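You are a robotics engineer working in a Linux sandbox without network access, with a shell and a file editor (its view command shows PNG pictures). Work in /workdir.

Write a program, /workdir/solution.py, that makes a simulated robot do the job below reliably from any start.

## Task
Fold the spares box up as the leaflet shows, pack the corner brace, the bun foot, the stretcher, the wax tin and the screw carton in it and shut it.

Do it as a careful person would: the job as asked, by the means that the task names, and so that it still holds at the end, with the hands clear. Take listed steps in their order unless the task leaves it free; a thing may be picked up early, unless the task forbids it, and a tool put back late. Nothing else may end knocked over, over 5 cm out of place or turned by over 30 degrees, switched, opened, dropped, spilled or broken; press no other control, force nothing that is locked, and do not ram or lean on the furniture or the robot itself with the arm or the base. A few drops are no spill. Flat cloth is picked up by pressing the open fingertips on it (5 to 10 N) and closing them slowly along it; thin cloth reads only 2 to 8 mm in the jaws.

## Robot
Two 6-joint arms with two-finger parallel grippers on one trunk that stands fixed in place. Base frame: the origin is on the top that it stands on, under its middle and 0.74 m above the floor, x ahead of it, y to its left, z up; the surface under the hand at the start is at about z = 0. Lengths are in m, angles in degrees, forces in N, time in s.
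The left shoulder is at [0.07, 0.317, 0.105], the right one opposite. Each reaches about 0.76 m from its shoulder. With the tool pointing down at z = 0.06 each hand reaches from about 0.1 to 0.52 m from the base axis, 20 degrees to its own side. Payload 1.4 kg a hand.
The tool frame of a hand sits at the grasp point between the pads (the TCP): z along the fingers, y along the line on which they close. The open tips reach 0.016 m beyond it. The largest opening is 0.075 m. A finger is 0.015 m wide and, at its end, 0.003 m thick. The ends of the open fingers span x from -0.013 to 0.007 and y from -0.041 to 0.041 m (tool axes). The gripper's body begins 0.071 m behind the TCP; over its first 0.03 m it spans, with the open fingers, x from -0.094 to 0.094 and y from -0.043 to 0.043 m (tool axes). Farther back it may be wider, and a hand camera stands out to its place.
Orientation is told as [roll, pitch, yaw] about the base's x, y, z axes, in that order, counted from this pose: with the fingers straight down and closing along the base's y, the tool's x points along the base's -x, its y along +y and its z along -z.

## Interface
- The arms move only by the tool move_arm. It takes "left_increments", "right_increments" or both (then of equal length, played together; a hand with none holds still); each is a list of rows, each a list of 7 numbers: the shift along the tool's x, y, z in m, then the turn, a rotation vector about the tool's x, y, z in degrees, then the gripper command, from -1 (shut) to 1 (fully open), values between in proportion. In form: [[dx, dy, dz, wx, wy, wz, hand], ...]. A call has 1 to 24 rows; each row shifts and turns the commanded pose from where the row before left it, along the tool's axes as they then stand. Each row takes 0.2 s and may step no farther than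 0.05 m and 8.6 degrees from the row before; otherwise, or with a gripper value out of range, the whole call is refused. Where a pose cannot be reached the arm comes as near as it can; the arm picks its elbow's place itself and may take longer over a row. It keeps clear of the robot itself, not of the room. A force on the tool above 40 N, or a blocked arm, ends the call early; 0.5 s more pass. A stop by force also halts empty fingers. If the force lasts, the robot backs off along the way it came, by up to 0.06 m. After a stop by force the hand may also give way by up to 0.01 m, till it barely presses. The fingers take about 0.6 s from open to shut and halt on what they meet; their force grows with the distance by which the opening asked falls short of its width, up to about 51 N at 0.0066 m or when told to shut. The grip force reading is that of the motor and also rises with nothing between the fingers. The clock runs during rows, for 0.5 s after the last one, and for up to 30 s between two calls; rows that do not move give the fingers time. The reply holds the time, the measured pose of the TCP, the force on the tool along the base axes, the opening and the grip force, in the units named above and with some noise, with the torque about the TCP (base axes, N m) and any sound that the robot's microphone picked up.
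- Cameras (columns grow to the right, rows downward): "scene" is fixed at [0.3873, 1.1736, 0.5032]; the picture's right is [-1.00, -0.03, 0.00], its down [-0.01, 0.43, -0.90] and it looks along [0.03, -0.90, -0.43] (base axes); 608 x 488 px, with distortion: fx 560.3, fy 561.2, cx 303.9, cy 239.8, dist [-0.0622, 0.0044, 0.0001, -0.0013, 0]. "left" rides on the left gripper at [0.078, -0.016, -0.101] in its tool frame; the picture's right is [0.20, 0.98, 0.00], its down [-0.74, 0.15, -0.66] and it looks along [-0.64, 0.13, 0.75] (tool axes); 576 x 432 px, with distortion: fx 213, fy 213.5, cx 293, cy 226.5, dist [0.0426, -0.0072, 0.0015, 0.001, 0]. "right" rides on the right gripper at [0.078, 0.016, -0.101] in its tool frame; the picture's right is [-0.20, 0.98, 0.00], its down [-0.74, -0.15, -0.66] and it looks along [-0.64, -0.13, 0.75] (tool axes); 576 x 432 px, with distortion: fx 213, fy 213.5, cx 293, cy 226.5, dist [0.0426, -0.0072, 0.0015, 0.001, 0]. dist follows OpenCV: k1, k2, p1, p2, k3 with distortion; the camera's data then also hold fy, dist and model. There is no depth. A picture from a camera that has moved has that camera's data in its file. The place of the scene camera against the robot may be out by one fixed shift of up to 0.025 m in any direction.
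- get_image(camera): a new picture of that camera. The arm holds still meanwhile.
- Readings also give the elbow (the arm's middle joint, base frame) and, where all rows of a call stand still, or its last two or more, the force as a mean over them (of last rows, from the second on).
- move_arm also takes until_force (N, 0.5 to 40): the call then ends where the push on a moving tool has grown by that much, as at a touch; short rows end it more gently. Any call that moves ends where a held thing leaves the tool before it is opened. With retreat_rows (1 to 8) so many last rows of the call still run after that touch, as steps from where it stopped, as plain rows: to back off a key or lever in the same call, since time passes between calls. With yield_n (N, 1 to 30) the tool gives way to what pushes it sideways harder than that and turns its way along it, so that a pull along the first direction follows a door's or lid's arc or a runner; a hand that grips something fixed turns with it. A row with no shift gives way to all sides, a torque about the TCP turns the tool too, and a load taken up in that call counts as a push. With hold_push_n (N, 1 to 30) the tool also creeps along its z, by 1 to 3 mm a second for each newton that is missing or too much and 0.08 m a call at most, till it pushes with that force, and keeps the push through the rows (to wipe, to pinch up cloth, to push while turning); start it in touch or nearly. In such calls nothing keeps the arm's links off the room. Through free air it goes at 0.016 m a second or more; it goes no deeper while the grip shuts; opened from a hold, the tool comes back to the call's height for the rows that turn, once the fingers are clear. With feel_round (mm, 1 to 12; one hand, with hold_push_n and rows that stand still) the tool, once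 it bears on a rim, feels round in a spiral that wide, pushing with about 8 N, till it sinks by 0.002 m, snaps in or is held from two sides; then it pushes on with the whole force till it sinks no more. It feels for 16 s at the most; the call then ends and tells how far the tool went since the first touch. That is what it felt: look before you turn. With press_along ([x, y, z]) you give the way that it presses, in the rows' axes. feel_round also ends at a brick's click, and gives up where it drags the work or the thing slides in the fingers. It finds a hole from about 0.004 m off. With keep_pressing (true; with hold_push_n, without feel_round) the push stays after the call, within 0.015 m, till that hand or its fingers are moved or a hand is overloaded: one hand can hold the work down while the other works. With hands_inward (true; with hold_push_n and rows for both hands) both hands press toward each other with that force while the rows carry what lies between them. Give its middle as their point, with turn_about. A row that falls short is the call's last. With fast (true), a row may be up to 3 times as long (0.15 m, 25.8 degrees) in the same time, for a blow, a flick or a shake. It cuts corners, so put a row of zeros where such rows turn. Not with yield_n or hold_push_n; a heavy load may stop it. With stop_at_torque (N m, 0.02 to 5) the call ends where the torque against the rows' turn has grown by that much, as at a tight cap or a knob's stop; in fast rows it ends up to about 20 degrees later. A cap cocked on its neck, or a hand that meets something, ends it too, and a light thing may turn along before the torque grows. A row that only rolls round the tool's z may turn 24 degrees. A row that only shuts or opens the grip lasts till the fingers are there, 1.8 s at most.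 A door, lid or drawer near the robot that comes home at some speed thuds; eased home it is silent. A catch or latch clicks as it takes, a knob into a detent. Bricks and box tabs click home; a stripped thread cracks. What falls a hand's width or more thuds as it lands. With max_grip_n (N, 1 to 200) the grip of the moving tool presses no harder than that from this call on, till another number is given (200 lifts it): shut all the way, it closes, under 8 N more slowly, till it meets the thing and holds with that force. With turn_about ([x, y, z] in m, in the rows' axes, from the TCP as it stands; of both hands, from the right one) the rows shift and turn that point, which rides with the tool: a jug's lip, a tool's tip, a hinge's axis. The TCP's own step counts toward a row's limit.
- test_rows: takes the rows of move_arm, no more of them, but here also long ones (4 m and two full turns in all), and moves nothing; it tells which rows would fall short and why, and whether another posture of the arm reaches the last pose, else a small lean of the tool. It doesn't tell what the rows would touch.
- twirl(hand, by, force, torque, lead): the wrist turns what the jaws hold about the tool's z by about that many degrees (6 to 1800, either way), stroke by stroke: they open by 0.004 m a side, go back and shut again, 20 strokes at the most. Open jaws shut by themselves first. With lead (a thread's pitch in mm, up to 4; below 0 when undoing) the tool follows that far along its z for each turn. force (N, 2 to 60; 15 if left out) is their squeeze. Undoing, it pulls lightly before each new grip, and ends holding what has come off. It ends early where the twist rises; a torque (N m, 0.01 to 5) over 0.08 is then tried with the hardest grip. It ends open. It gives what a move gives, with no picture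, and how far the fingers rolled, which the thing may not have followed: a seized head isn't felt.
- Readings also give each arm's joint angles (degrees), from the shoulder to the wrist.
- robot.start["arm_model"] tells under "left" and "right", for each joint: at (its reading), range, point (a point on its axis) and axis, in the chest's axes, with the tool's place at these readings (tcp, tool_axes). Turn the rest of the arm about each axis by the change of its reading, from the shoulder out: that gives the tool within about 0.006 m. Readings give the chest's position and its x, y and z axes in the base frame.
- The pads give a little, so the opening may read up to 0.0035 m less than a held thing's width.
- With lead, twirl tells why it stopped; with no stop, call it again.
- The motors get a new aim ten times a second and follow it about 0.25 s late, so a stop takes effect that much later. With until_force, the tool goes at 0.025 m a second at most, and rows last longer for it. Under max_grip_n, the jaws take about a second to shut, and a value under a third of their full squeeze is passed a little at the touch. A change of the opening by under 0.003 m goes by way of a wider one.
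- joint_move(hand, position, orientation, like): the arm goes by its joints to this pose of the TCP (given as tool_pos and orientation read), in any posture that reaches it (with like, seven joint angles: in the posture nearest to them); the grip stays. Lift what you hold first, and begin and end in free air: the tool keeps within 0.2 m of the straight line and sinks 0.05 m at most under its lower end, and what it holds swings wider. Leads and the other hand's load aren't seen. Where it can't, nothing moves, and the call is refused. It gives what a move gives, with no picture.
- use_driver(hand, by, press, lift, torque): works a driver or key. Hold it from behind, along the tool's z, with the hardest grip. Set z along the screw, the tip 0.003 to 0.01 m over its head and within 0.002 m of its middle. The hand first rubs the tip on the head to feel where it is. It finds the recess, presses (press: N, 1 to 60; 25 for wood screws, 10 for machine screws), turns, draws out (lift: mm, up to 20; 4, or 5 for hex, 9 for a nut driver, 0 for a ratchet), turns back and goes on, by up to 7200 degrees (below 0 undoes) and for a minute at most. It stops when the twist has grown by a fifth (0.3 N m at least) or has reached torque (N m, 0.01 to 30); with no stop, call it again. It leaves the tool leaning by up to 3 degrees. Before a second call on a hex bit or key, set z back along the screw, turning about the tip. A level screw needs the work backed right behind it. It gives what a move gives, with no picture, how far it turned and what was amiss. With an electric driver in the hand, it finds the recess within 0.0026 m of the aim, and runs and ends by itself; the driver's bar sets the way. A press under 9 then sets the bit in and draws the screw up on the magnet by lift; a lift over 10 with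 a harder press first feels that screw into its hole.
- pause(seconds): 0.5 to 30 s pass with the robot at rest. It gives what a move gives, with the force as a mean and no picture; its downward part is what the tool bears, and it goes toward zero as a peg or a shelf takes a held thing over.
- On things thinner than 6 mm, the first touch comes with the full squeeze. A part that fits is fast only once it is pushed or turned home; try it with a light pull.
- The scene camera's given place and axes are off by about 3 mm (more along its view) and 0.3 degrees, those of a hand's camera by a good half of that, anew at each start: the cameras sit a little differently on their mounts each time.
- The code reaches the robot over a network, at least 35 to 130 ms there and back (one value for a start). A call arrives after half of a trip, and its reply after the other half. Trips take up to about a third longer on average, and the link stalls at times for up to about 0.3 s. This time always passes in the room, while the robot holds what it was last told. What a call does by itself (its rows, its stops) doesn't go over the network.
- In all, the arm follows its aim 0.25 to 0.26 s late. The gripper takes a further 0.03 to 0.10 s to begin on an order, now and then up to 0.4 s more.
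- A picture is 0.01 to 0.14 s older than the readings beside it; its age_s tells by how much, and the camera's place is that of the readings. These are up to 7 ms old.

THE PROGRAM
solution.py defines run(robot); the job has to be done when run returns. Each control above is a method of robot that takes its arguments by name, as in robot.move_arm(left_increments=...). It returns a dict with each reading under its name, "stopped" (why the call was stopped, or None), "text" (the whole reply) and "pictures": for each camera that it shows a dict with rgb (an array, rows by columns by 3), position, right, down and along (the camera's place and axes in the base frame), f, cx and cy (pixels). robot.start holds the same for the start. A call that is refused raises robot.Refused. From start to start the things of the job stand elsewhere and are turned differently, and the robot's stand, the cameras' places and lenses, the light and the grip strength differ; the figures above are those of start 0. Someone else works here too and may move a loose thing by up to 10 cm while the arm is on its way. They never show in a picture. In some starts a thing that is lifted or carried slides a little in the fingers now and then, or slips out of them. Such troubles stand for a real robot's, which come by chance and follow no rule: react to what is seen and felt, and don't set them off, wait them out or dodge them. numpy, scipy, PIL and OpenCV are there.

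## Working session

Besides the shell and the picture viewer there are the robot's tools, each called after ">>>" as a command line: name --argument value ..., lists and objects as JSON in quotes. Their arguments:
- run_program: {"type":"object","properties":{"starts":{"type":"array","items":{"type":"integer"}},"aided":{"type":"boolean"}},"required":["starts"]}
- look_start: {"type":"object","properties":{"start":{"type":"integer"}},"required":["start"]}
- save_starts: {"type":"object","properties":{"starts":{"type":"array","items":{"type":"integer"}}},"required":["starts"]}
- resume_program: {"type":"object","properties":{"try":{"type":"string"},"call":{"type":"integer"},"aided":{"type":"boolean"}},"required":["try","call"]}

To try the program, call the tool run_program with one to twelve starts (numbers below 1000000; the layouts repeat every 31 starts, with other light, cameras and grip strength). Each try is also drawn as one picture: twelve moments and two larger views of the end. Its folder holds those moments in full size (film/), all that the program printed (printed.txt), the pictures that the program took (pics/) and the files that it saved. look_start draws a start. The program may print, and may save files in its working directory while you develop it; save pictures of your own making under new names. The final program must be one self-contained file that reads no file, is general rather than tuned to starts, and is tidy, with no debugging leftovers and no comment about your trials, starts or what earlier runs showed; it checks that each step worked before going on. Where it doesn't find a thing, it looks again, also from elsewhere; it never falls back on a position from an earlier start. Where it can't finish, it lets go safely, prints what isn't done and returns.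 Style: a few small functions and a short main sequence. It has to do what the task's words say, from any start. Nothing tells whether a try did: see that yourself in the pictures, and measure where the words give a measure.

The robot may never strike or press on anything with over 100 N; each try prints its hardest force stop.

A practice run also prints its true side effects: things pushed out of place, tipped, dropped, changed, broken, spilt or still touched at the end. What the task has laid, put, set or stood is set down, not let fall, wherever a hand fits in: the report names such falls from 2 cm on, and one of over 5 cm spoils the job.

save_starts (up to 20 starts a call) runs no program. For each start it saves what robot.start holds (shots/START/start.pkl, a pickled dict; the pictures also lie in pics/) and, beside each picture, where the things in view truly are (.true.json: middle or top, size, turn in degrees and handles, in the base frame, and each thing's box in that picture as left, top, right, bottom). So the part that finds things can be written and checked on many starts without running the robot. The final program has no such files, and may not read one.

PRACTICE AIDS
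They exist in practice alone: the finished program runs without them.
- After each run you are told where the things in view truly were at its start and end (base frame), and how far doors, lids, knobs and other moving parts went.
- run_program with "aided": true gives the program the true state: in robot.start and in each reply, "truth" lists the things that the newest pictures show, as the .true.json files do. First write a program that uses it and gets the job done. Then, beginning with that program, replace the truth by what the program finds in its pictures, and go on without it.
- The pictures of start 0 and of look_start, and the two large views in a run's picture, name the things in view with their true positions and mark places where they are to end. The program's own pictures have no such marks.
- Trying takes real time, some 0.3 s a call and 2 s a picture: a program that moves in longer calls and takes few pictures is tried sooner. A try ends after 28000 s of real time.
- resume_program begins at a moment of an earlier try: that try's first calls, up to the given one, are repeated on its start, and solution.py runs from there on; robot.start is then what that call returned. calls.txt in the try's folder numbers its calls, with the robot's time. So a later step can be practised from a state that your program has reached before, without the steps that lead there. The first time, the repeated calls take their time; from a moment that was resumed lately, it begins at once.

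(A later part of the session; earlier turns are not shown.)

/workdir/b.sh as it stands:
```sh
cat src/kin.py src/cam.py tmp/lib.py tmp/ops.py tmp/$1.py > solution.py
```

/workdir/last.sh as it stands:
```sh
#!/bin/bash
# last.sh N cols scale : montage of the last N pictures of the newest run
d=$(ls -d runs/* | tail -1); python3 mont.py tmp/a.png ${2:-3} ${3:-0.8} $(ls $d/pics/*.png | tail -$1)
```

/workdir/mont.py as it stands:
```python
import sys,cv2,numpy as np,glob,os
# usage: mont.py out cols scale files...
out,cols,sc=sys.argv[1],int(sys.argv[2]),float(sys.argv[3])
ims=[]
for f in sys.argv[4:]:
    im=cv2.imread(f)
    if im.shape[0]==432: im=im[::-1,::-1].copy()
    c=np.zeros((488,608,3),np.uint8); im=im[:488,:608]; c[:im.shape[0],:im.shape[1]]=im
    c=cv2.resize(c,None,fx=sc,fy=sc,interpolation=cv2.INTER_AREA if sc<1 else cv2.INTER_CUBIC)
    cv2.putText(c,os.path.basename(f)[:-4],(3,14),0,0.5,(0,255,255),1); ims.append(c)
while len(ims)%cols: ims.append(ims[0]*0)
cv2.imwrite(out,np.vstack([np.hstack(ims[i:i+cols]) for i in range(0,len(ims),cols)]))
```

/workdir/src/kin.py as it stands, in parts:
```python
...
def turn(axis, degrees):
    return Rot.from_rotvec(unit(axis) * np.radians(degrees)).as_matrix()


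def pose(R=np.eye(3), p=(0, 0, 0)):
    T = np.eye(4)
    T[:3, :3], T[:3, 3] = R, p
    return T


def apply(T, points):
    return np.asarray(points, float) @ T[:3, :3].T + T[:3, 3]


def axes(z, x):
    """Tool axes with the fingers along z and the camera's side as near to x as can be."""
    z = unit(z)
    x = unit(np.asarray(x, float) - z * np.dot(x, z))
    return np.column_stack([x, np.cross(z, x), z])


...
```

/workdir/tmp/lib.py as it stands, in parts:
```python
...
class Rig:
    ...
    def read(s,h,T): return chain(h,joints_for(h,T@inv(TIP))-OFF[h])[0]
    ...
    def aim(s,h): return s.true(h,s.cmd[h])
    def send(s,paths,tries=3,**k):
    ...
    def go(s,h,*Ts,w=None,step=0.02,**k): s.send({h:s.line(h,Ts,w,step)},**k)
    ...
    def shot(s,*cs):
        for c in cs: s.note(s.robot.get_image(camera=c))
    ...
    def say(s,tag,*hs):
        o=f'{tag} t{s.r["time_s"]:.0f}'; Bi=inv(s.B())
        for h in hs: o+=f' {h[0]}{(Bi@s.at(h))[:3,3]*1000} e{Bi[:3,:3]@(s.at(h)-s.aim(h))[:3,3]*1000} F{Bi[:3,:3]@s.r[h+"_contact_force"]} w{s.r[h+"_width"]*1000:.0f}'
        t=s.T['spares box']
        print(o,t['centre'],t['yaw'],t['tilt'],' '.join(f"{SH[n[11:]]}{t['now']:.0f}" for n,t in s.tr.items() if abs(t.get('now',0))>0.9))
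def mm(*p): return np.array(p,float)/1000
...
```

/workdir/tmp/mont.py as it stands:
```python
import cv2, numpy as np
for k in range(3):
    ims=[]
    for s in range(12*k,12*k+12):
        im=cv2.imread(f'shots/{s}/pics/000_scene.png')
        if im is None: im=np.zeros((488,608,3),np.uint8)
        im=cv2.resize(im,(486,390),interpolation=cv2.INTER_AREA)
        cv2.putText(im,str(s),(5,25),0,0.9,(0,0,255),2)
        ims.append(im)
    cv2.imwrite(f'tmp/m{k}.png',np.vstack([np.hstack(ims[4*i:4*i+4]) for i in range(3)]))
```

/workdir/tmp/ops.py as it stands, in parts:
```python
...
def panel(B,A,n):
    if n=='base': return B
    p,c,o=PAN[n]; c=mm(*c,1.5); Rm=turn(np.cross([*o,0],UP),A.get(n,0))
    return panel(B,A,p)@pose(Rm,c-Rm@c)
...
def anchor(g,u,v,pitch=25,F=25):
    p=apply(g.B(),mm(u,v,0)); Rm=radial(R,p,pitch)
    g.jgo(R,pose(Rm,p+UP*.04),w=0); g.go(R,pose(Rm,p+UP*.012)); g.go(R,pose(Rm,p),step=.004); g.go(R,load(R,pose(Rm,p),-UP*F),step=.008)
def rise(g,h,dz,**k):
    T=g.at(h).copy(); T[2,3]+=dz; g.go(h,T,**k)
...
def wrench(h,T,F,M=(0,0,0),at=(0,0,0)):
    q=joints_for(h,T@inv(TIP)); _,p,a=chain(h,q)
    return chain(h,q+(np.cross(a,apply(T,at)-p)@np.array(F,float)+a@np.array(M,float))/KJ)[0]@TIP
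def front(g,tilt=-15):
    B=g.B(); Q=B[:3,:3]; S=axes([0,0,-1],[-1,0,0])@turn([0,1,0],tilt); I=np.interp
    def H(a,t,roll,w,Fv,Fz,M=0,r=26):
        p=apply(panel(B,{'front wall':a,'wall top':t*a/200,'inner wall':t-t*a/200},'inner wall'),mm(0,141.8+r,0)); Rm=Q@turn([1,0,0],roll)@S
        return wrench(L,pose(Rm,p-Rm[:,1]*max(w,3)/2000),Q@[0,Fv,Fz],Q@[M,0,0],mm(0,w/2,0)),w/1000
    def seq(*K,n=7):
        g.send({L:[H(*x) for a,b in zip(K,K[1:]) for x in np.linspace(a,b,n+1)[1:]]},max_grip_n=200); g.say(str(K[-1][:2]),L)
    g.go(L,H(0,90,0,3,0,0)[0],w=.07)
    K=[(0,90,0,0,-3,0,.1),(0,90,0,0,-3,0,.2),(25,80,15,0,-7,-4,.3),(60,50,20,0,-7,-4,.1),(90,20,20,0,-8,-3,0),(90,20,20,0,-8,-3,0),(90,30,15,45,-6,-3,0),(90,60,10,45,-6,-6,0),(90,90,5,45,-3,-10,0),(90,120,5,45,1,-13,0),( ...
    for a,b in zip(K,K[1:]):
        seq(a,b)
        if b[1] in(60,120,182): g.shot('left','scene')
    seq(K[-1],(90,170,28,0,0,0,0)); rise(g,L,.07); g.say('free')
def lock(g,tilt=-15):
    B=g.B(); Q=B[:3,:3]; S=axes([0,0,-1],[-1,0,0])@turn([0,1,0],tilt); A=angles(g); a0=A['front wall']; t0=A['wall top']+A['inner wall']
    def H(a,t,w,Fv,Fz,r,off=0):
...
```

View /workdir/tmp/a.png

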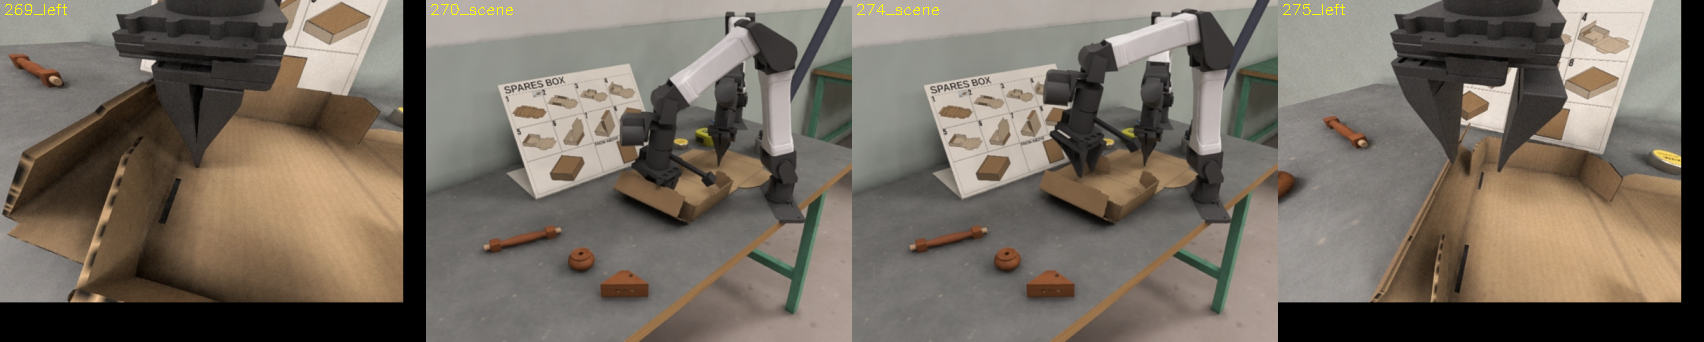

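```bash
cd /workdir && python3 - <<'E'
s=open('tmp/ops.py').read()
s=s[:s.index('def front(')]+'''def front(g,tilt=-15):
    B=g.B(); Q=B[:3,:3]; S=axes([0,0,-1],[-1,0,0])@turn([0,1,0],tilt); last=[None]
    def H(v,z,roll,w,Fv,Fz,M,side):
        Rm=Q@turn([1,0,0],roll)@S
        return wrench(L,pose(Rm,apply(B,mm(0,v,z))-side*Rm[:,1]*w/2000),Q@[0,Fv,Fz],Q@[M,0,0],mm(0,side*w/2,0)),w/1000
    def tip(a,t,r): t1=np.interp(t,[0,135,180],[0,12,70]); return apply(panel(np.eye(4),{'front wall':a,'wall top':t1,'inner wall':t-t1},'inner wall'),mm(0,141.8+r,0))[1:]*1000
    def seq(*K,n=7):
      for k in K:
        b=(*tip(*k[:3]),*k[3:]); g.send({L:[H(*x) for x in np.linspace(last[0] or b,b,n+1)[1:]]},max_grip_n=200); g.say(str(k[:2]),L); last[0]=b
    g.go(L,H(*tip(0,90,26),0,3,0,0,0,1)[0],w=.07)
    seq((0,90,26,0,0,-3,0,.2,1),(25,80,26,15,0,-7,-4,.3,1),(60,50,26,20,0,-7,-4,.1,1),(90,25,26,20,0,-6,-3,0,1),(90,50,28,10,45,-3,-2,0,1),(90,80,32,0,45,-3,-10,0,1))
    seq((90,110,32,0,45,3,-20,0,1),(90,130,32,0,30,6,-16,0,1),(90,120,32,0,0,2,-8,0,1),(90,80,34,0,0,-3,-5,0,-1),(90,80,34,0,55,-3,-6,0,-1)); g.shot('left','scene')
    seq((90,110,34,0,45,0,-16,0,-1),(90,135,34,0,30,0,-12,0,-1),(90,160,34,0,18,0,-6,0,-1),(90,180,34,0,0,0,-3,0,-1)); g.shot('left','scene')
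    seq((90,180,34,0,0,0,-15,0,-1),(90,180,34,0,0,0,0,0,-1)); g.go(L,g.aim(L),w=.04); rise(g,L,.07); g.say('free')
'''
open('tmp/ops.py','w').write(s)
E
cat > tmp/exp5.py <<'E'
def run(robot):
    g=Rig(robot); g.shot('left')
    anchor(g,0,-200,30); front(g); g.shot('scene','left')
E
sh b.sh exp5
```

```text
(no output)
```

>>> resume_program --try "024_start0" --call 181 --aided true

```text
start 0: the program ran to its end; ended at 431 s after 31 calls; force stops 0; side effects: spares lid is still touched; picture: runs/027_start0/film.png
truly, at the start (base frame, m): spares box middle [0.322, 0.347, 0.002], turned 147.0 degrees; corner brace middle [0.435, 0.632, 0.016], turned -178.0 degrees; spares box inside top [0.321, 0.346, 0.003], turned 147.0 degrees; bun foot middle [0.523, 0.565, 0.014], turned -6.0 degrees; stretcher middle [0.657, 0.497, 0.011], turned -155.0 degrees; wax tin middle [0.284, -0.018, 0.011], turned -149.0 degrees; screw carton middle [0.14, -0.204, 0.013], turned -78.0 degrees; spares box right front ear middle [0.275, 0.509, 0.002], turned to -0.0 degrees (shut 90.0, open 0.0); spares box right side middle [0.215, 0.417, 0.002], turned to 0.0 degrees (shut 90.0, open 0.0); spares box right back ear middle [0.156, 0.325, 0.002], turned to 0.0 degrees (shut 90.0, open 0.0); tape measure middle [0.198, -0.071, 0.019], turned -49.0 degrees; spares box front wall middle [0.382, 0.439, 0.002], turned to -0.0 degrees (shut 90.0, open 0.0); spares box wall top middle [0.397, 0.463, 0.002], turned to -0.0 degrees (shut 90.0, open 0.0); spares box inner wall middle [0.413, 0.487, 0.002], turned to -0.0 degrees (shut 90.0, open 0.0); spares box back wall middle [0.262, 0.255, 0.002], turned to -0.0 degrees (shut 90.0, open 0.0); spares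 box right lid wing middle [0.105, 0.229, 0.002], turned to 0.0 degrees (shut 90.0, open 0.0)
truly, at the end (base frame, m): spares box middle [0.312, 0.28, 0.002], turned 140.0 degrees; corner brace middle [0.435, 0.632, 0.016], turned -178.0 degrees; spares box inside top [0.311, 0.278, 0.003], turned 140.0 degrees; bun foot middle [0.523, 0.565, 0.014], turned -6.0 degrees; stretcher middle [0.657, 0.497, 0.011], turned -155.0 degrees; wax tin middle [0.288, -0.029, 0.011], turned -141.0 degrees; screw carton middle [0.14, -0.204, 0.013], turned -78.0 degrees; spares box lid middle [0.173, 0.116, 0.001], turned to 0.3 degrees (shut 90.0, open 0.0); spares box inner wall middle [0.39, 0.371, 0.058], turned to 80.3 degrees (shut 90.0, open 0.0); spares box wall top middle [0.395, 0.377, 0.034], turned to 0.1 degrees (shut 90.0, open 0.0); spares box front wall middle [0.38, 0.359, 0.017], turned to 36.2 degrees (shut 90.0, open 0.0); spares box right front ear middle [0.308, 0.398, 0.033], turned to 76.0 degrees (shut 90.0, open 0.0); spares box back wall middle [0.241, 0.196, 0.002], turned to -0.3 degrees (shut 90.0, open 0.0); spares box lid flap middle [0.109, 0.04, 0.002], turned to 0.2 degrees (shut 90.0, open 0.0); spares box left lid wing middle [0.26, 0.038, 0.002], turned to 0.3 degrees (shut 90.0, open 0.0); spares box left front ear middle [0.43, 0.295, 0.033], turned to 75.8 degrees (shut 90.0, open 0.0)
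truly, parts that move: spares box right front ear turns from 90 (shut) to 0 (open) degrees: -0 at the start, -0 to 108.9 on the way, 76 at the end; spares box right side turns from 90 (shut) to 0 (open) degrees: 0 at the start, 0 to 79.4 on the way, 76.8 at the end; spares box right back ear turns from 90 (shut) to 0 (open) degrees: 0 at the start, 0 to 0 on the way, 0 at the end; spares box front wall turns from 90 (shut) to 0 (open) degrees: -0 at the start, -0.2 to 94.4 on the way, 36.2 at the end; spares box wall top turns from 90 (shut) to 0 (open) degrees: -0 at the start, -0 to 9.6 on the way, 0.1 at the end; spares box inner wall turns from 90 (shut) to 0 (open) degrees: -0 at the start, -0 to 153.6 on the way, 80.3 at the end; spares box back wall turns from 90 (shut) to 0 (open) degrees: -0 at the start, -0.6 to 4.5 on the way, -0.3 at the end; spares box right lid wing turns from 90 (shut) to 0 (open) degrees: 0 at the start, 0 to 0.3 on the way, 0.3 at the end
(0, 90) t396 l[  0.7 143.2  34.7] e[ 4.2 16.8  8.5] F[-0.2  1.7  3.4] w2 [0.312, 0.28, 0.002] 140.0 0 IW84 WT6 RFE75 LFE68
(25, 80) t398 l[  0.3 130.6  46.5] e[17.  48.5 16.6] F[0.2 6.7 1.4] w2 [0.312, 0.28, 0.003] 140.0 1 IW86 WT8 FW11 RFE75 LFE68
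(60, 50) t400 l[ -0.2 116.   77.3] e[18.3 58.6 26.3] F[0.7 7.2 1.6] w2 [0.312, 0.279, 0.008] 140.0 5 IW70 WT8 FW31 RFE75 BW4 LFE68 LBE75
(90, 25) t402 l[ 0.  79.8 86.6] e[14.5 44.2 24. ] F[0.6 3.9 4.9] w2 [0.312, 0.28, 0.002] 140.0 0 IW33 FW80 RFE86 LFE86
(90, 50) t404 l[-5.2 33.9 69. ] e[ 3.3 14.2  3.7] F[0.5 1.4 0.1] w45 [0.312, 0.28, 0.002] 140.0 0 IW74 WT6 FW78 RFE86 RS73 LFE86
(90, 80) t406 l[-7.1 14.1 62.7] e[13.1 19.2 14.2] F[0.3 0.6 7.7] w45 [0.312, 0.28, 0.002] 140.0 0 IW73 WT7 FW94 RFE108 RS76 LFE111
(90, 110) t408 l[-8.3 15.8 55.3] e[16.8  1.5 36.2] F[ 0.4 -5.4 25. ] w44 [0.312, 0.28, 0.002] 140.0 0 IW77 WT7 FW94 RFE108 RS77 LFE112
(90, 130) t410 l[-7.2 26.  52.5] e[  5.1 -29.7  34.4] F[-1.5 -8.6 25.2] w29 [0.312, 0.28, 0.002] 140.0 0 IW82 WT7 FW94 RFE109 RS78 LFE113
(90, 120) t412 l[-6.6 40.  53.4] e[  0.  -18.1  20.9] F[-1.3 -4.7 15. ] w0 [0.312, 0.28, 0.002] 140.0 0 IW83 WT8 FW94 RFE109 LFE113 RS79
(90, 80) t414 l[-6.8 33.7 57.9] e[4.8 8.3 2. ] F[0.2 1.2 1.4] w0 [0.312, 0.28, 0.002] 140.0 0 IW82 WT8 FW91 RFE92 RS79 LFE92
(90, 80) t416 l[-10.3  52.8  62.3] e[ 0.7 -2.   8.3] F[-0.6 -0.7  4.6] w54 [0.312, 0.28, 0.002] 140.0 0 IW93 WT8 FW66 RFE83 LFE83 RS78
(90, 110) t418 l[-9.7 92.4 36.5] e[ 7.9 29.9 14.2] F[0.4 2.3 5.1] w45 [0.312, 0.28, 0.002] 140.0 0 IW114 FW20 WT9 RFE74 LFE76
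(90, 135) t420 l[-9.4 85.1 25.1] e[ 4.9 23.2  9.3] F[0.4 1.8 4.1] w30 [0.312, 0.28, 0.002] 140.0 0 IW147 FW29 WT10 RFE90 LFE90
(90, 160) t422 l[-8.  80.6 21.3] e[-0.6 11.6  6.1] F[-1.8 -1.1  2. ] w18 [0.312, 0.28, 0.002] 140.0 0 IW154 FW31 WT8 RFE90 LFE90
(90, 180) t424 l[-4.5 75.9 17.6] e[-0.7  3.5  2.4] F[-0.2  0.7  0.3] w0 [0.312, 0.28, 0.002] 140.0 0 FW36 IW86 WT2 RFE76 LFE76
(90, 180) t426 l[-16.7  62.1   0.2] e[3.3 6.3 4.9] F[-0.2  0.4  2.6] w0 [0.312, 0.28, 0.002] 140.0 0 FW36 RFE76 IW86 WT2 RS77 LFE76
(90, 180) t428 l[-2.2 77.6 20.2] e[-2.2  1.2 -0.5] F[0.4 0.2 0.6] w0 [0.312, 0.28, 0.002] 140.0 0 FW36 IW86 WT2 RFE76 LFE76
free t430 [0.312, 0.28, 0.002] 140.0 0 IW80 FW36 RFE76 LFE76
```

```bash
cd /workdir && ./last.sh 4 4 0.7; tail -4 $(ls -d runs/* | tail -1)/calls.txt
```

```text
209 429.2 s move_arm
210 430.5 s move_arm
211 430.6 s get_image
212 430.6 s get_image
```

View /workdir/tmp/a.png

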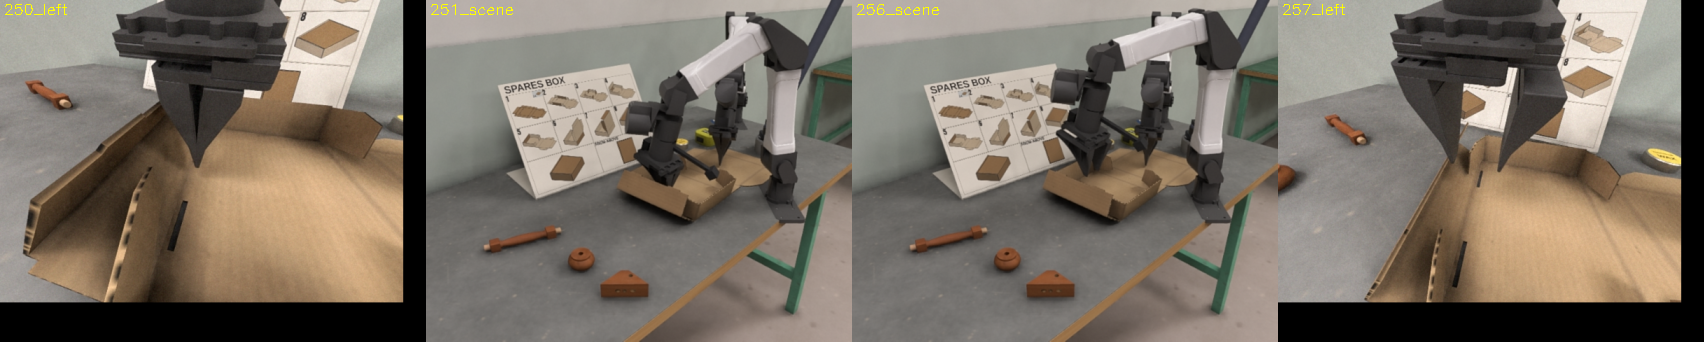

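```bash
cd /workdir && ls && cat b.sh last.sh && cat src/kin.py src/cam.py
```

```text
b.sh
last.sh
mont.py
pics
runs
shots
solution.py
src
start0
tmp
cat src/kin.py src/cam.py tmp/lib.py tmp/ops.py tmp/$1.py > solution.py
#!/bin/bash
# last.sh N cols scale : montage of the last N pictures of the newest run
d=$(ls -d runs/* | tail -1); python3 mont.py tmp/a.png ${2:-3} ${3:-0.8} $(ls $d/pics/*.png | tail -$1)
import numpy as np
import cv2
from scipy.spatial.transform import Rotation as Rot

UP = np.array([0.0, 0.0, 1.0])
FOOT = {"left": np.array([0.06, 0.3, 0.105]), "right": np.array([0.06, -0.3, 0.105])}
UPPER, FORE, WRIST, CRANK = 0.264, 0.2523, 0.0739, np.radians(13.76)
WRIST_TO_TCP = np.array([0.044, 0.0, 0.1664])
JOINT_LOW = np.radians([-148, -88, 2, -88, -88, -118])
JOINT_HIGH = np.radians([148, 118, 175, 88, 88, 118])


def unit(v):
    v = np.asarray(v, float)
    return v / np.linalg.norm(v)


def turn(axis, degrees):
    return Rot.from_rotvec(unit(axis) * np.radians(degrees)).as_matrix()


def pose(R=np.eye(3), p=(0, 0, 0)):
    T = np.eye(4)
    T[:3, :3], T[:3, 3] = R, p
    return T


def apply(T, points):
    return np.asarray(points, float) @ T[:3, :3].T + T[:3, 3]


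def axes(z, x):
    """Tool axes with the fingers along z and the camera's side as near to x as can be."""
    z = unit(z)
    x = unit(np.asarray(x, float) - z * np.dot(x, z))
    return np.column_stack([x, np.cross(z, x), z])


def joints_for(hand, T):
    """Azimuth, shoulder, elbow, wrist pitch, wrist yaw and roll for a tool pose; None out of reach."""
    w = T[:3, 3] - T[:3, :3] @ WRIST_TO_TCP - FOOT[hand]
    azimuth = np.arctan2(w[1], w[0])
    out = np.array([np.cos(azimuth), np.sin(azimuth), 0])
    side = np.array([-out[1], out[0], 0])
    x, z = T[:3, 0], T[:3, 2]
    yaw = np.arcsin(np.clip(z @ side, -1, 1))
    pitch = np.arctan2(z @ out, z[2]) % (2 * np.pi)
    r, h = w @ out - 0.02 - WRIST * np.sin(pitch), w[2] - WRIST * np.cos(pitch)
    c = (r * r + h * h - UPPER ** 2 - FORE ** 2) / (2 * UPPER * FORE)
    if abs(c) > 1:
        return None
    bend = np.arccos(c)
    shoulder = np.arctan2(r, h) - np.arctan2(FORE * np.sin(bend), UPPER + FORE * c)
    x0 = out * np.cos(pitch) - UP * np.sin(pitch)
    roll = np.arctan2(np.cross(x0, x) @ z, x0 @ x)
    return np.array([azimuth, shoulder, bend + CRANK, pitch - shoulder - bend - CRANK, yaw, roll])


def room(hand, T):
    """Degrees left to the nearest joint limit at a tool pose; below zero it can't be reached."""
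    q = joints_for(hand, T)
    if q is None:
        return -90.0
    return np.degrees(min((q - JOINT_LOW).min(), (JOINT_HIGH - q).min(), q[2] - CRANK - 0.15))


def chain(hand, q):
    """Tool pose at these joint angles, with a point on each joint's axis and the axes."""
    out = np.array([np.cos(q[0]), np.sin(q[0]), 0])
    side = np.array([-out[1], out[0], 0])
    lean = np.cumsum(q[1:4]) - [0, CRANK, 0]
    links = np.outer(np.sin(lean), out) + np.outer(np.cos(lean), UP)
    points = FOOT[hand] + np.cumsum([0 * out, 0.02 * out, *(links * [[UPPER], [FORE], [WRIST]]), 0 * out], axis=0)
    x0 = out * np.cos(lean[2]) - UP * np.sin(lean[2])
    z = links[2] * np.cos(q[4]) + side * np.sin(q[4])
    y0 = side * np.cos(q[4]) - links[2] * np.sin(q[4])
    R = np.column_stack([x0 * np.cos(q[5]) + y0 * np.sin(q[5]), y0 * np.cos(q[5]) - x0 * np.sin(q[5]), z])
    return pose(R, points[5] + R @ WRIST_TO_TCP), points, np.array([UP, side, side, side, -x0, z])


class View:
    """A picture with its lens and the camera's pose."""

    def __init__(self, picture):
        self.rgb = np.asarray(picture["rgb"], np.uint8)
        self.K = np.array([[picture["f"], 0, picture["cx"]], [0, picture.get("fy", picture["f"]), picture["cy"]], [0, 0, 1.0]])
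        self.dist = np.array(picture.get("dist", np.zeros(5)), float)
        R = Rot.from_matrix(np.column_stack([picture["right"], picture["down"], picture["along"]])).as_matrix()
        self.T = pose(R, picture["position"])

    def project(self, points, T=None):
        """Pixels of points in the base frame; far outside the picture for what the lens can't see."""
        T = self.T if T is None else T
        c = (np.asarray(points, float) - T[:3, 3]) @ T[:3, :3]
        depth = np.maximum(c[..., 2], 1e-4)
        x, y = c[..., 0] / depth, c[..., 1] / depth
        k1, k2, p1, p2, k3 = self.dist
        r2 = np.minimum(x * x + y * y, 3.2)
        scale = 1 + r2 * (k1 + r2 * (k2 + r2 * k3))
        x, y = np.clip(x, -4, 4), np.clip(y, -4, 4)
        u = x * scale + 2 * p1 * x * y + p2 * (r2 + 2 * x * x)
        v = y * scale + p1 * (r2 + 2 * y * y) + 2 * p2 * x * y
        return np.stack([self.K[0, 0] * u + self.K[0, 2], self.K[1, 1] * v + self.K[1, 2]], -1)

    def on_plane(self, pixels, z=0.0):
        """Points at height z that these pixels show."""
        xy = cv2.undistortPoints(np.asarray(pixels, float).reshape(-1, 1, 2), self.K, self.dist)[:, 0]
        rays = np.column_stack([xy, np.ones(len(xy))]) @ self.T[:3, :3].T
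        return self.T[:3, 3] + rays * ((z - self.T[2, 3]) / np.minimum(rays[:, 2:], -1e-3))
```

```bash
cd /workdir && cat tmp/lib.py tmp/ops.py tmp/exp5.py
```

```text
import pickle,re
np.set_printoptions(suppress=True,linewidth=200,precision=1)
DOWN = np.diag([-1., 1, -1])
TIP=pose(p=[0,0,0.018]); KJ=np.array([80,80,80,10,10,10.]); inv=np.linalg.inv
def tool(r,h): return pose(Rot.from_euler('xyz',r[h+'_orientation'],degrees=True).as_matrix()@DOWN, r[h+'_tool_pos'])
def flat(x,y,a): return pose(turn(UP,a),[x,y,0])
OFF={'left':np.radians([0.32,-0.16,0.43,-1.3,-1.02,1.92]),'right':np.radians([-0.4,0.2,0.33,0.0,2.04,3.87])}
def between(A,B,t): return pose(A[:3,:3]@Rot.from_rotvec(Rot.from_matrix(A[:3,:3].T@B[:3,:3]).as_rotvec()*t).as_matrix(),A[:3,3]+(B[:3,3]-A[:3,3])*t)
def gap(A,B): return np.linalg.norm(A[:3,3]-B[:3,3]),np.degrees(Rot.from_matrix(A[:3,:3].T@B[:3,:3]).magnitude())
SH={'right front ear':'RFE','right back ear':'RBE','left front ear':'LFE','left back ear':'LBE','right side':'RS','left side':'LS','front wall':'FW','wall top':'WT','inner wall':'IW','back wall':'BW','lid':'LID','lid flap':'FL','right lid wing':'RW','left lid wing':'LW'}
class Rig:
    def __init__(s,robot):
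        s.robot=robot; s.r=robot.start if 'left_tool_pos' in robot.start else robot.pause(seconds=0.5)
        s.cmd={h:tool(s.r,h) for h in FOOT}; s.w={h:s.r[h+'_width'] for h in FOOT}; s.T={}; s.log=[]; s.note(s.r)
    def note(s,r):
        s.tr={t['name']:t for t in r.get('truth',[])}; s.T.update(s.tr)
    def B(s):
        t=s.T['spares box']; return flat(*t['centre'][:2],t['yaw']+180)
    def true(s,h,T): return chain(h,joints_for(h,T)+OFF[h])[0]@TIP
    def read(s,h,T): return chain(h,joints_for(h,T@inv(TIP))-OFF[h])[0]
    def at(s,h): return s.true(h,tool(s.r,h))
    def aim(s,h): return s.true(h,s.cmd[h])
    def send(s,paths,tries=3,**k):
        n=max(len(p) for p in paths.values()); paths={h:list(p)+[p[-1]]*(n-len(p)) for h,p in paths.items()}
        fine={h:[] for h in paths}; last={h:s.aim(h) for h in paths}
        for i in range(n):
            m=int(max(np.ceil(max(1e-3,*np.divide(gap(last[h],paths[h][i][0]),[.046,8]))) for h in paths))
            for h in paths: T,w=paths[h][i]; fine[h]+=[(between(last[h],T,j/m),w) for j in range(1,m+1)]; last[h]=T
        rows={}
        for h,p in fine.items():
            rows[h]=[]; n=len(p)
            for T,w in p:
                if room(h,T@inv(TIP))<-1: raise Exception(f'reach {h} {T[:3,3]*1000} {joints_for(h,T@inv(TIP))}')
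                C=s.read(h,T); d=inv(s.cmd[h])@C; s.cmd[h]=C; s.w[h]=w
                rows[h].append([*map(float,d[:3,3]),*map(float,Rot.from_matrix(d[:3,:3]).as_rotvec(degrees=True)),float(np.clip(w/0.0375-1,-1,1))])
        for i in range(0,n,24):
            s.r=s.robot.move_arm(**{h+'_increments':v[i:i+24] for h,v in rows.items()},**k); s.note(s.r)
            s.log.append((dict(s.cmd),s.r)); pickle.dump(s.log,open('log.pkl','wb'))
            ex=[l[:75] for l in s.r['text'].split('\n') if not l.startswith(('left_','right_','chest','time_s','stops so')) and 'allow a turn' not in l]
            if ex: print('!',ex)
            if 'out of reach' in s.r['text']: raise Exception(s.r['text'][:200])
            if s.r['stopped']:
                m=re.search(r'in row (\d+)',s.r['text']); j=i+int(m[1])-1
                rest={h:fine[h][j:] if h in fine else [(s.aim(h),s.w[h])] for h in FOOT}
                for h in FOOT: s.cmd[h]=tool(s.r,h)
                if tries: s.send(rest,tries-1,**k)
                break
    def line(s,h,Ts,w=None,step=0.02,ang=6):
        A=s.aim(h); out=[]; w=s.w[h] if w is None else w
        for T in Ts:
            d,a=gap(A,T); n=int(max(1,np.ceil(d/step),np.ceil(a/ang)))
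            out+=[(between(A,T,i/n),w) for i in range(1,n+1)]; A=T
        return out
    def go(s,h,*Ts,w=None,step=0.02,**k): s.send({h:s.line(h,Ts,w,step)},**k)
    def jgo(s,h,T,w=None):
        q0=joints_for(h,s.aim(h)@inv(TIP)); q1=joints_for(h,T@inv(TIP)) if np.ndim(T)==2 else np.radians(T)
        n=int(np.ceil(np.degrees(np.linalg.norm(q1-q0))/5))+1
        s.go(h,*[chain(h,q0+(q1-q0)*i/n)[0]@TIP for i in range(1,n+1)],w=w,step=0.045)
    def shot(s,*cs):
        for c in cs: s.note(s.robot.get_image(camera=c))
    def wait(s,t): s.r=s.robot.pause(seconds=t); s.note(s.r)
    def say(s,tag,*hs):
        o=f'{tag} t{s.r["time_s"]:.0f}'; Bi=inv(s.B())
        for h in hs: o+=f' {h[0]}{(Bi@s.at(h))[:3,3]*1000} e{Bi[:3,:3]@(s.at(h)-s.aim(h))[:3,3]*1000} F{Bi[:3,:3]@s.r[h+"_contact_force"]} w{s.r[h+"_width"]*1000:.0f}'
        t=s.T['spares box']
        print(o,t['centre'],t['yaw'],t['tilt'],' '.join(f"{SH[n[11:]]}{t['now']:.0f}" for n,t in s.tr.items() if abs(t.get('now',0))>0.9))
def mm(*p): return np.array(p,float)/1000
def dirn(az,el): az,el=np.radians([az,el]); return np.array([np.cos(az)*np.cos(el),np.sin(az)*np.cos(el),-np.sin(el)])

def load(h,T,F,at=(0,0,0)):
    q=joints_for(h,T@inv(TIP)); _,p,a=chain(h,q)
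    return chain(h,q+np.cross(a,apply(T,at)-p)@np.array(F,float)/KJ)[0]@TIP

def load(h,T,F,at=(0,0,0)):
    q=joints_for(h,T@inv(TIP)); _,p,a=chain(h,q)
    return chain(h,q+np.cross(a,apply(T,at)-p)@np.array(F,float)/KJ)[0]@TIP
FLAPS={'left side':((101.5,0),(1,0),51.5),'right side':((-101.5,20),(-1,0),51.5),'inner wall':((-20,141.8),(0,1),50),'lid flap':((0,-292.3),(0,-1),44),'left lid wing':((97,-225),(1,0),43),'right lid wing':((-97,-225),(-1,0),43)}
class Fold:
  def __init__(s,g,h,name,sgn,tilt=0,FA=21):
    s.g,s.h,s.name,s.FA=g,h,name,FA
    c,o,s.L=FLAPS[name]; s.out=np.array([*o,0.]); s.c=mm(*c,0); s.al=np.cross(s.out,UP)
    s.S=axes([0,0,-1],s.al*sgn)@turn([0,1,0],tilt); s.sA=-np.sign(s.S[:,1]@s.out); s.B=g.B()
  def P(s,dA,zA,phi,w,FA=0,FB=0,Fu=0):
    h,B=s.h,s.B; Rm=turn(s.al,phi)@s.S; w=w/1000
    T=B@pose(Rm,s.c-s.out*dA/1000+UP*zA/1000-s.sA*Rm[:,1]*w/2)
    q=joints_for(h,T@inv(TIP)); _,p,a=chain(h,q)
    tq=np.cross(a,apply(T,[0,s.sA*w/2,0])-p)@(B[:3,:3]@(-Fu*s.out-FA*UP))+np.cross(a,apply(T,[0,-s.sA*w/2,0])-p)@[0,0,-FB]
    return chain(h,q+tq/KJ)[0]@TIP
  def G(s,th,r=25,B=None): return (s.B if B is None else B)@pose(turn(s.al,th)@s.S,s.c+mm(0,0,1.5)+turn(s.al,th)@UP*r/1000)
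  def rep(s,t):
    g,h=s.g,s.h; T=inv(g.B())@g.at(h); w=g.r[h+'_width']; A=apply(T,[0,s.sA*w/2,0])-s.c
    ang=' '.join(f"{SH[n[11:]]}{t['now']:.0f}" for n,t in g.tr.items() if abs(t.get('now',0))>0.9 and (n[11:]==s.name or s.name=='inner wall' and n[11:] in('wall top','front wall')))
    print(f"|{t} d{-A@s.out*1000:.0f} z{A[2]*1000:.0f} p{np.degrees(np.arcsin(T[:3,2]@s.out)):.0f} w{w*1000:.0f} g{g.r[h+'_finger_force']:.0f} F{np.linalg.norm(g.r[h+'_contact_force']):.0f} {ang}",end=' ')
  def FB(s):
    g,h=s.g,s.h; T=g.at(h); w=g.r[h+'_width']; F=np.array(g.r[h+'_contact_force']); t=np.array(g.r[h+'_torque'])
    tA=t+np.cross(-T[:3,:3]@[0,s.sA*w/2,.018],F)
    return tA@np.cross(-s.sA*T[:3,1],UP)/max(w,.02)
  def erect(s,d=10,roll=36,passes=7,last=36):
    g,h,P,FA=s.g,s.h,s.P,s.FA; w=s.L+d; print(s.name); s.B=g.B()
    g.jgo(h,P(d-6,75,-5,w),w=w/1000); g.go(h,P(d-6,14,-5,w))
    g.go(h,P(d-6,3,-5,w,0,3),P(d+2,3,-5,w,0,3,2),step=.004); s.rep(f'touch{s.FB():.0f}')
    g.go(h,P(d+2,-1,-3,w,FA,4),step=.01); s.rep(f'down{s.FB():.0f}'); s.B=g.B()
    for k in range(passes):
        g.go(h,*[P(d,-1,-2,w,FA,2,3)]*3,w=(w-16)/1000,max_grip_n=20); w0=w; w=g.r[h+'_width']*1000; s.rep('sq')
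        if k>1 and w<w0-13: break
        g.go(h,*[P(d,-1,f,w,FA,-2,3) for f in [*np.linspace(3,roll,6)]+[roll]*11],step=.04,w=(w-14)/1000); d=min(d,3); s.rep('roll')
        w=s.L+1
        g.send({h:[(P(d,-1,f,w+7,10),(w+7)/1000) for f in [roll,*np.linspace(roll,-2,8)]]+[(P(d,-1,-2,w,8,2),w/1000)]*3+[(P(d,-1,-2,w,FA,2),w/1000)]}); s.rep('back'); print()
    roll=last; s.sweep(d,0,roll,g.r[h+'_width']*1000,2,12,14); s.rep('shut'); s.sweep(d,roll,0,2,75,12); s.rep('open'); g.go(h,P(d,10,0,75)); print()
  def sweep(s,d,p0,p1,w0,w1,FA,hold=0):
    path=[(s.P(d,-1,p0+(p1-p0)*t,w0+(w1-w0)*t,FA),(w0+(w1-w0)*t)/1000) for t in np.linspace(0,1,11)[1:]]
    s.g.send({s.h:path+path[-1:]*hold},max_grip_n=200)
  def over(s,th,p1=35):
    g,h,P,FA=s.g,s.h,s.P,s.FA; s.B=g.B(); sd=lambda a:np.sin(np.radians(a)); d=min(46,s.L-3)
    g.go(h,P(d,10,3,75),w=.075); g.go(h,P(d,2,3,75,3),step=.004); g.go(h,P(d,-1,3,75,FA)); s.rep('press')
    w2=(d*sd(th)+2)/sd(th-p1)
    s.sweep(d,3,p1,75,w2,FA,14); s.rep(f'over{th}'); s.sweep(d,p1,3,w2,75,12); g.go(h,P(d,10,3,75)); s.rep('open'); print()
  def leave(s):
    g,h=s.g,s.h; s.B=g.B(); g.go(h,s.G(0,20),s.G(0,80)); g.say('end')
  def carry(s,B1):
    g,h=s.g,s.h; s.B=g.B(); g.jgo(h,s.G(0,80),w=.05); g.go(h,s.G(0)); g.go(h,s.G(0),w=0,max_grip_n=200)
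    g.go(h,*[s.G(0,B=between(s.B,B1,t)) for t in np.linspace(0,1,12)]); g.go(h,g.aim(h),w=.04); g.go(h,s.G(0,80,B1)); g.say('carried')
L,R='left','right'
PAN={'left side':('base',(101.5,0),(1,0)),'right side':('base',(-101.5,0),(-1,0)),
 'left front ear':('left side',(127,80.7),(0,1)),'right front ear':('right side',(-127,80.7),(0,1)),'left back ear':('left side',(127,-80.7),(0,-1)),'right back ear':('right side',(-127,-80.7),(0,-1)),
 'front wall':('base',(0,84.2),(0,1)),'wall top':('front wall',(0,135.1),(0,1)),'inner wall':('wall top',(0,141.8),(0,1)),
 'back wall':('base',(0,-84.2),(0,-1)),'lid':('back wall',(0,-135.1),(0,-1)),'lid flap':('lid',(0,-292.3),(0,-1)),'left lid wing':('lid',(97,-225),(1,0)),'right lid wing':('lid',(-97,-225),(-1,0))}
def panel(B,A,n):
    if n=='base': return B
    p,c,o=PAN[n]; c=mm(*c,1.5); Rm=turn(np.cross([*o,0],UP),A.get(n,0))
    return panel(B,A,p)@pose(Rm,c-Rm@c)
def angles(g): return {n[11:]:t['now'] for n,t in g.T.items() if 'now' in t}
def radial(h,p,pitch,roll=0):
    o=unit((p-FOOT[h])*[1,1,0]); return axes(-UP*np.cos(np.radians(pitch))+o*np.sin(np.radians(pitch)),-o)@turn(UP,roll)
def anchor(g,u,v,pitch=25,F=25):
    p=apply(g.B(),mm(u,v,0)); Rm=radial(R,p,pitch)
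    g.jgo(R,pose(Rm,p+UP*.04),w=0); g.go(R,pose(Rm,p+UP*.012)); g.go(R,pose(Rm,p),step=.004); g.go(R,load(R,pose(Rm,p),-UP*F),step=.008)
def rise(g,h,dz,**k):
    T=g.at(h).copy(); T[2,3]+=dz; g.go(h,T,**k)
def ear(g,n,flip=1,start=0,to=135,tilt=0,r=34,z=28,pre=0):
    B=g.B(); A=angles(g); p,c,o=PAN[n]; su,sv=np.sign(c)
    def G(th,side=88,up=0):
        T=panel(B,{p:side,n:th},n); Q=panel(B,{p:88,n:max(th,start)},n)
        return pose(Q[:3,:3]@axes([-su,0,0],[0,-sv*flip,0])@turn([0,1,0],tilt),apply(T,mm(su*(100+z),sv*(80.7+r),1.5))+UP*up)
    g.jgo(L,G(0,70,.035)@pose(turn([0,1,0],pre)),w=.05); g.go(L,G(0,70)); g.go(L,G(start/2),w=0,max_grip_n=200)
    g.go(L,*[G(t) for t in np.linspace(start,to,20)],*[G(to)]*12); g.say(n,L)
    g.go(L,*[G(t) for t in np.linspace(to,88,8)]); g.go(L,G(88),w=.04); g.go(L,G(88,88,.05)); g.say('free')
def wrench(h,T,F,M=(0,0,0),at=(0,0,0)):
    q=joints_for(h,T@inv(TIP)); _,p,a=chain(h,q)
    return chain(h,q+(np.cross(a,apply(T,at)-p)@np.array(F,float)+a@np.array(M,float))/KJ)[0]@TIP
def front(g,tilt=-15):
    B=g.B(); Q=B[:3,:3]; S=axes([0,0,-1],[-1,0,0])@turn([0,1,0],tilt); last=[None]
    def H(v,z,roll,w,Fv,Fz,M,side):
        Rm=Q@turn([1,0,0],roll)@S
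        return wrench(L,pose(Rm,apply(B,mm(0,v,z))-side*Rm[:,1]*w/2000),Q@[0,Fv,Fz],Q@[M,0,0],mm(0,side*w/2,0)),w/1000
    def tip(a,t,r): t1=np.interp(t,[0,135,180],[0,12,70]); return apply(panel(np.eye(4),{'front wall':a,'wall top':t1,'inner wall':t-t1},'inner wall'),mm(0,141.8+r,0))[1:]*1000
    def seq(*K,n=7):
      for k in K:
        b=(*tip(*k[:3]),*k[3:]); g.send({L:[H(*x) for x in np.linspace(last[0] or b,b,n+1)[1:]]},max_grip_n=200); g.say(str(k[:2]),L); last[0]=b
    g.go(L,H(*tip(0,90,26),0,3,0,0,0,1)[0],w=.07)
    seq((0,90,26,0,0,-3,0,.2,1),(25,80,26,15,0,-7,-4,.3,1),(60,50,26,20,0,-7,-4,.1,1),(90,25,26,20,0,-6,-3,0,1),(90,50,28,10,45,-3,-2,0,1),(90,80,32,0,45,-3,-10,0,1))
    seq((90,110,32,0,45,3,-20,0,1),(90,130,32,0,30,6,-16,0,1),(90,120,32,0,0,2,-8,0,1),(90,80,34,0,0,-3,-5,0,-1),(90,80,34,0,55,-3,-6,0,-1)); g.shot('left','scene')
    seq((90,110,34,0,45,0,-16,0,-1),(90,135,34,0,30,0,-12,0,-1),(90,160,34,0,18,0,-6,0,-1),(90,180,34,0,0,0,-3,0,-1)); g.shot('left','scene')
    seq((90,180,34,0,0,0,-15,0,-1),(90,180,34,0,0,0,0,0,-1)); g.go(L,g.aim(L),w=.04); rise(g,L,.07); g.say('free')
def run(robot):
    g=Rig(robot); g.shot('left')
    anchor(g,0,-200,30); front(g); g.shot('scene','left')
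```

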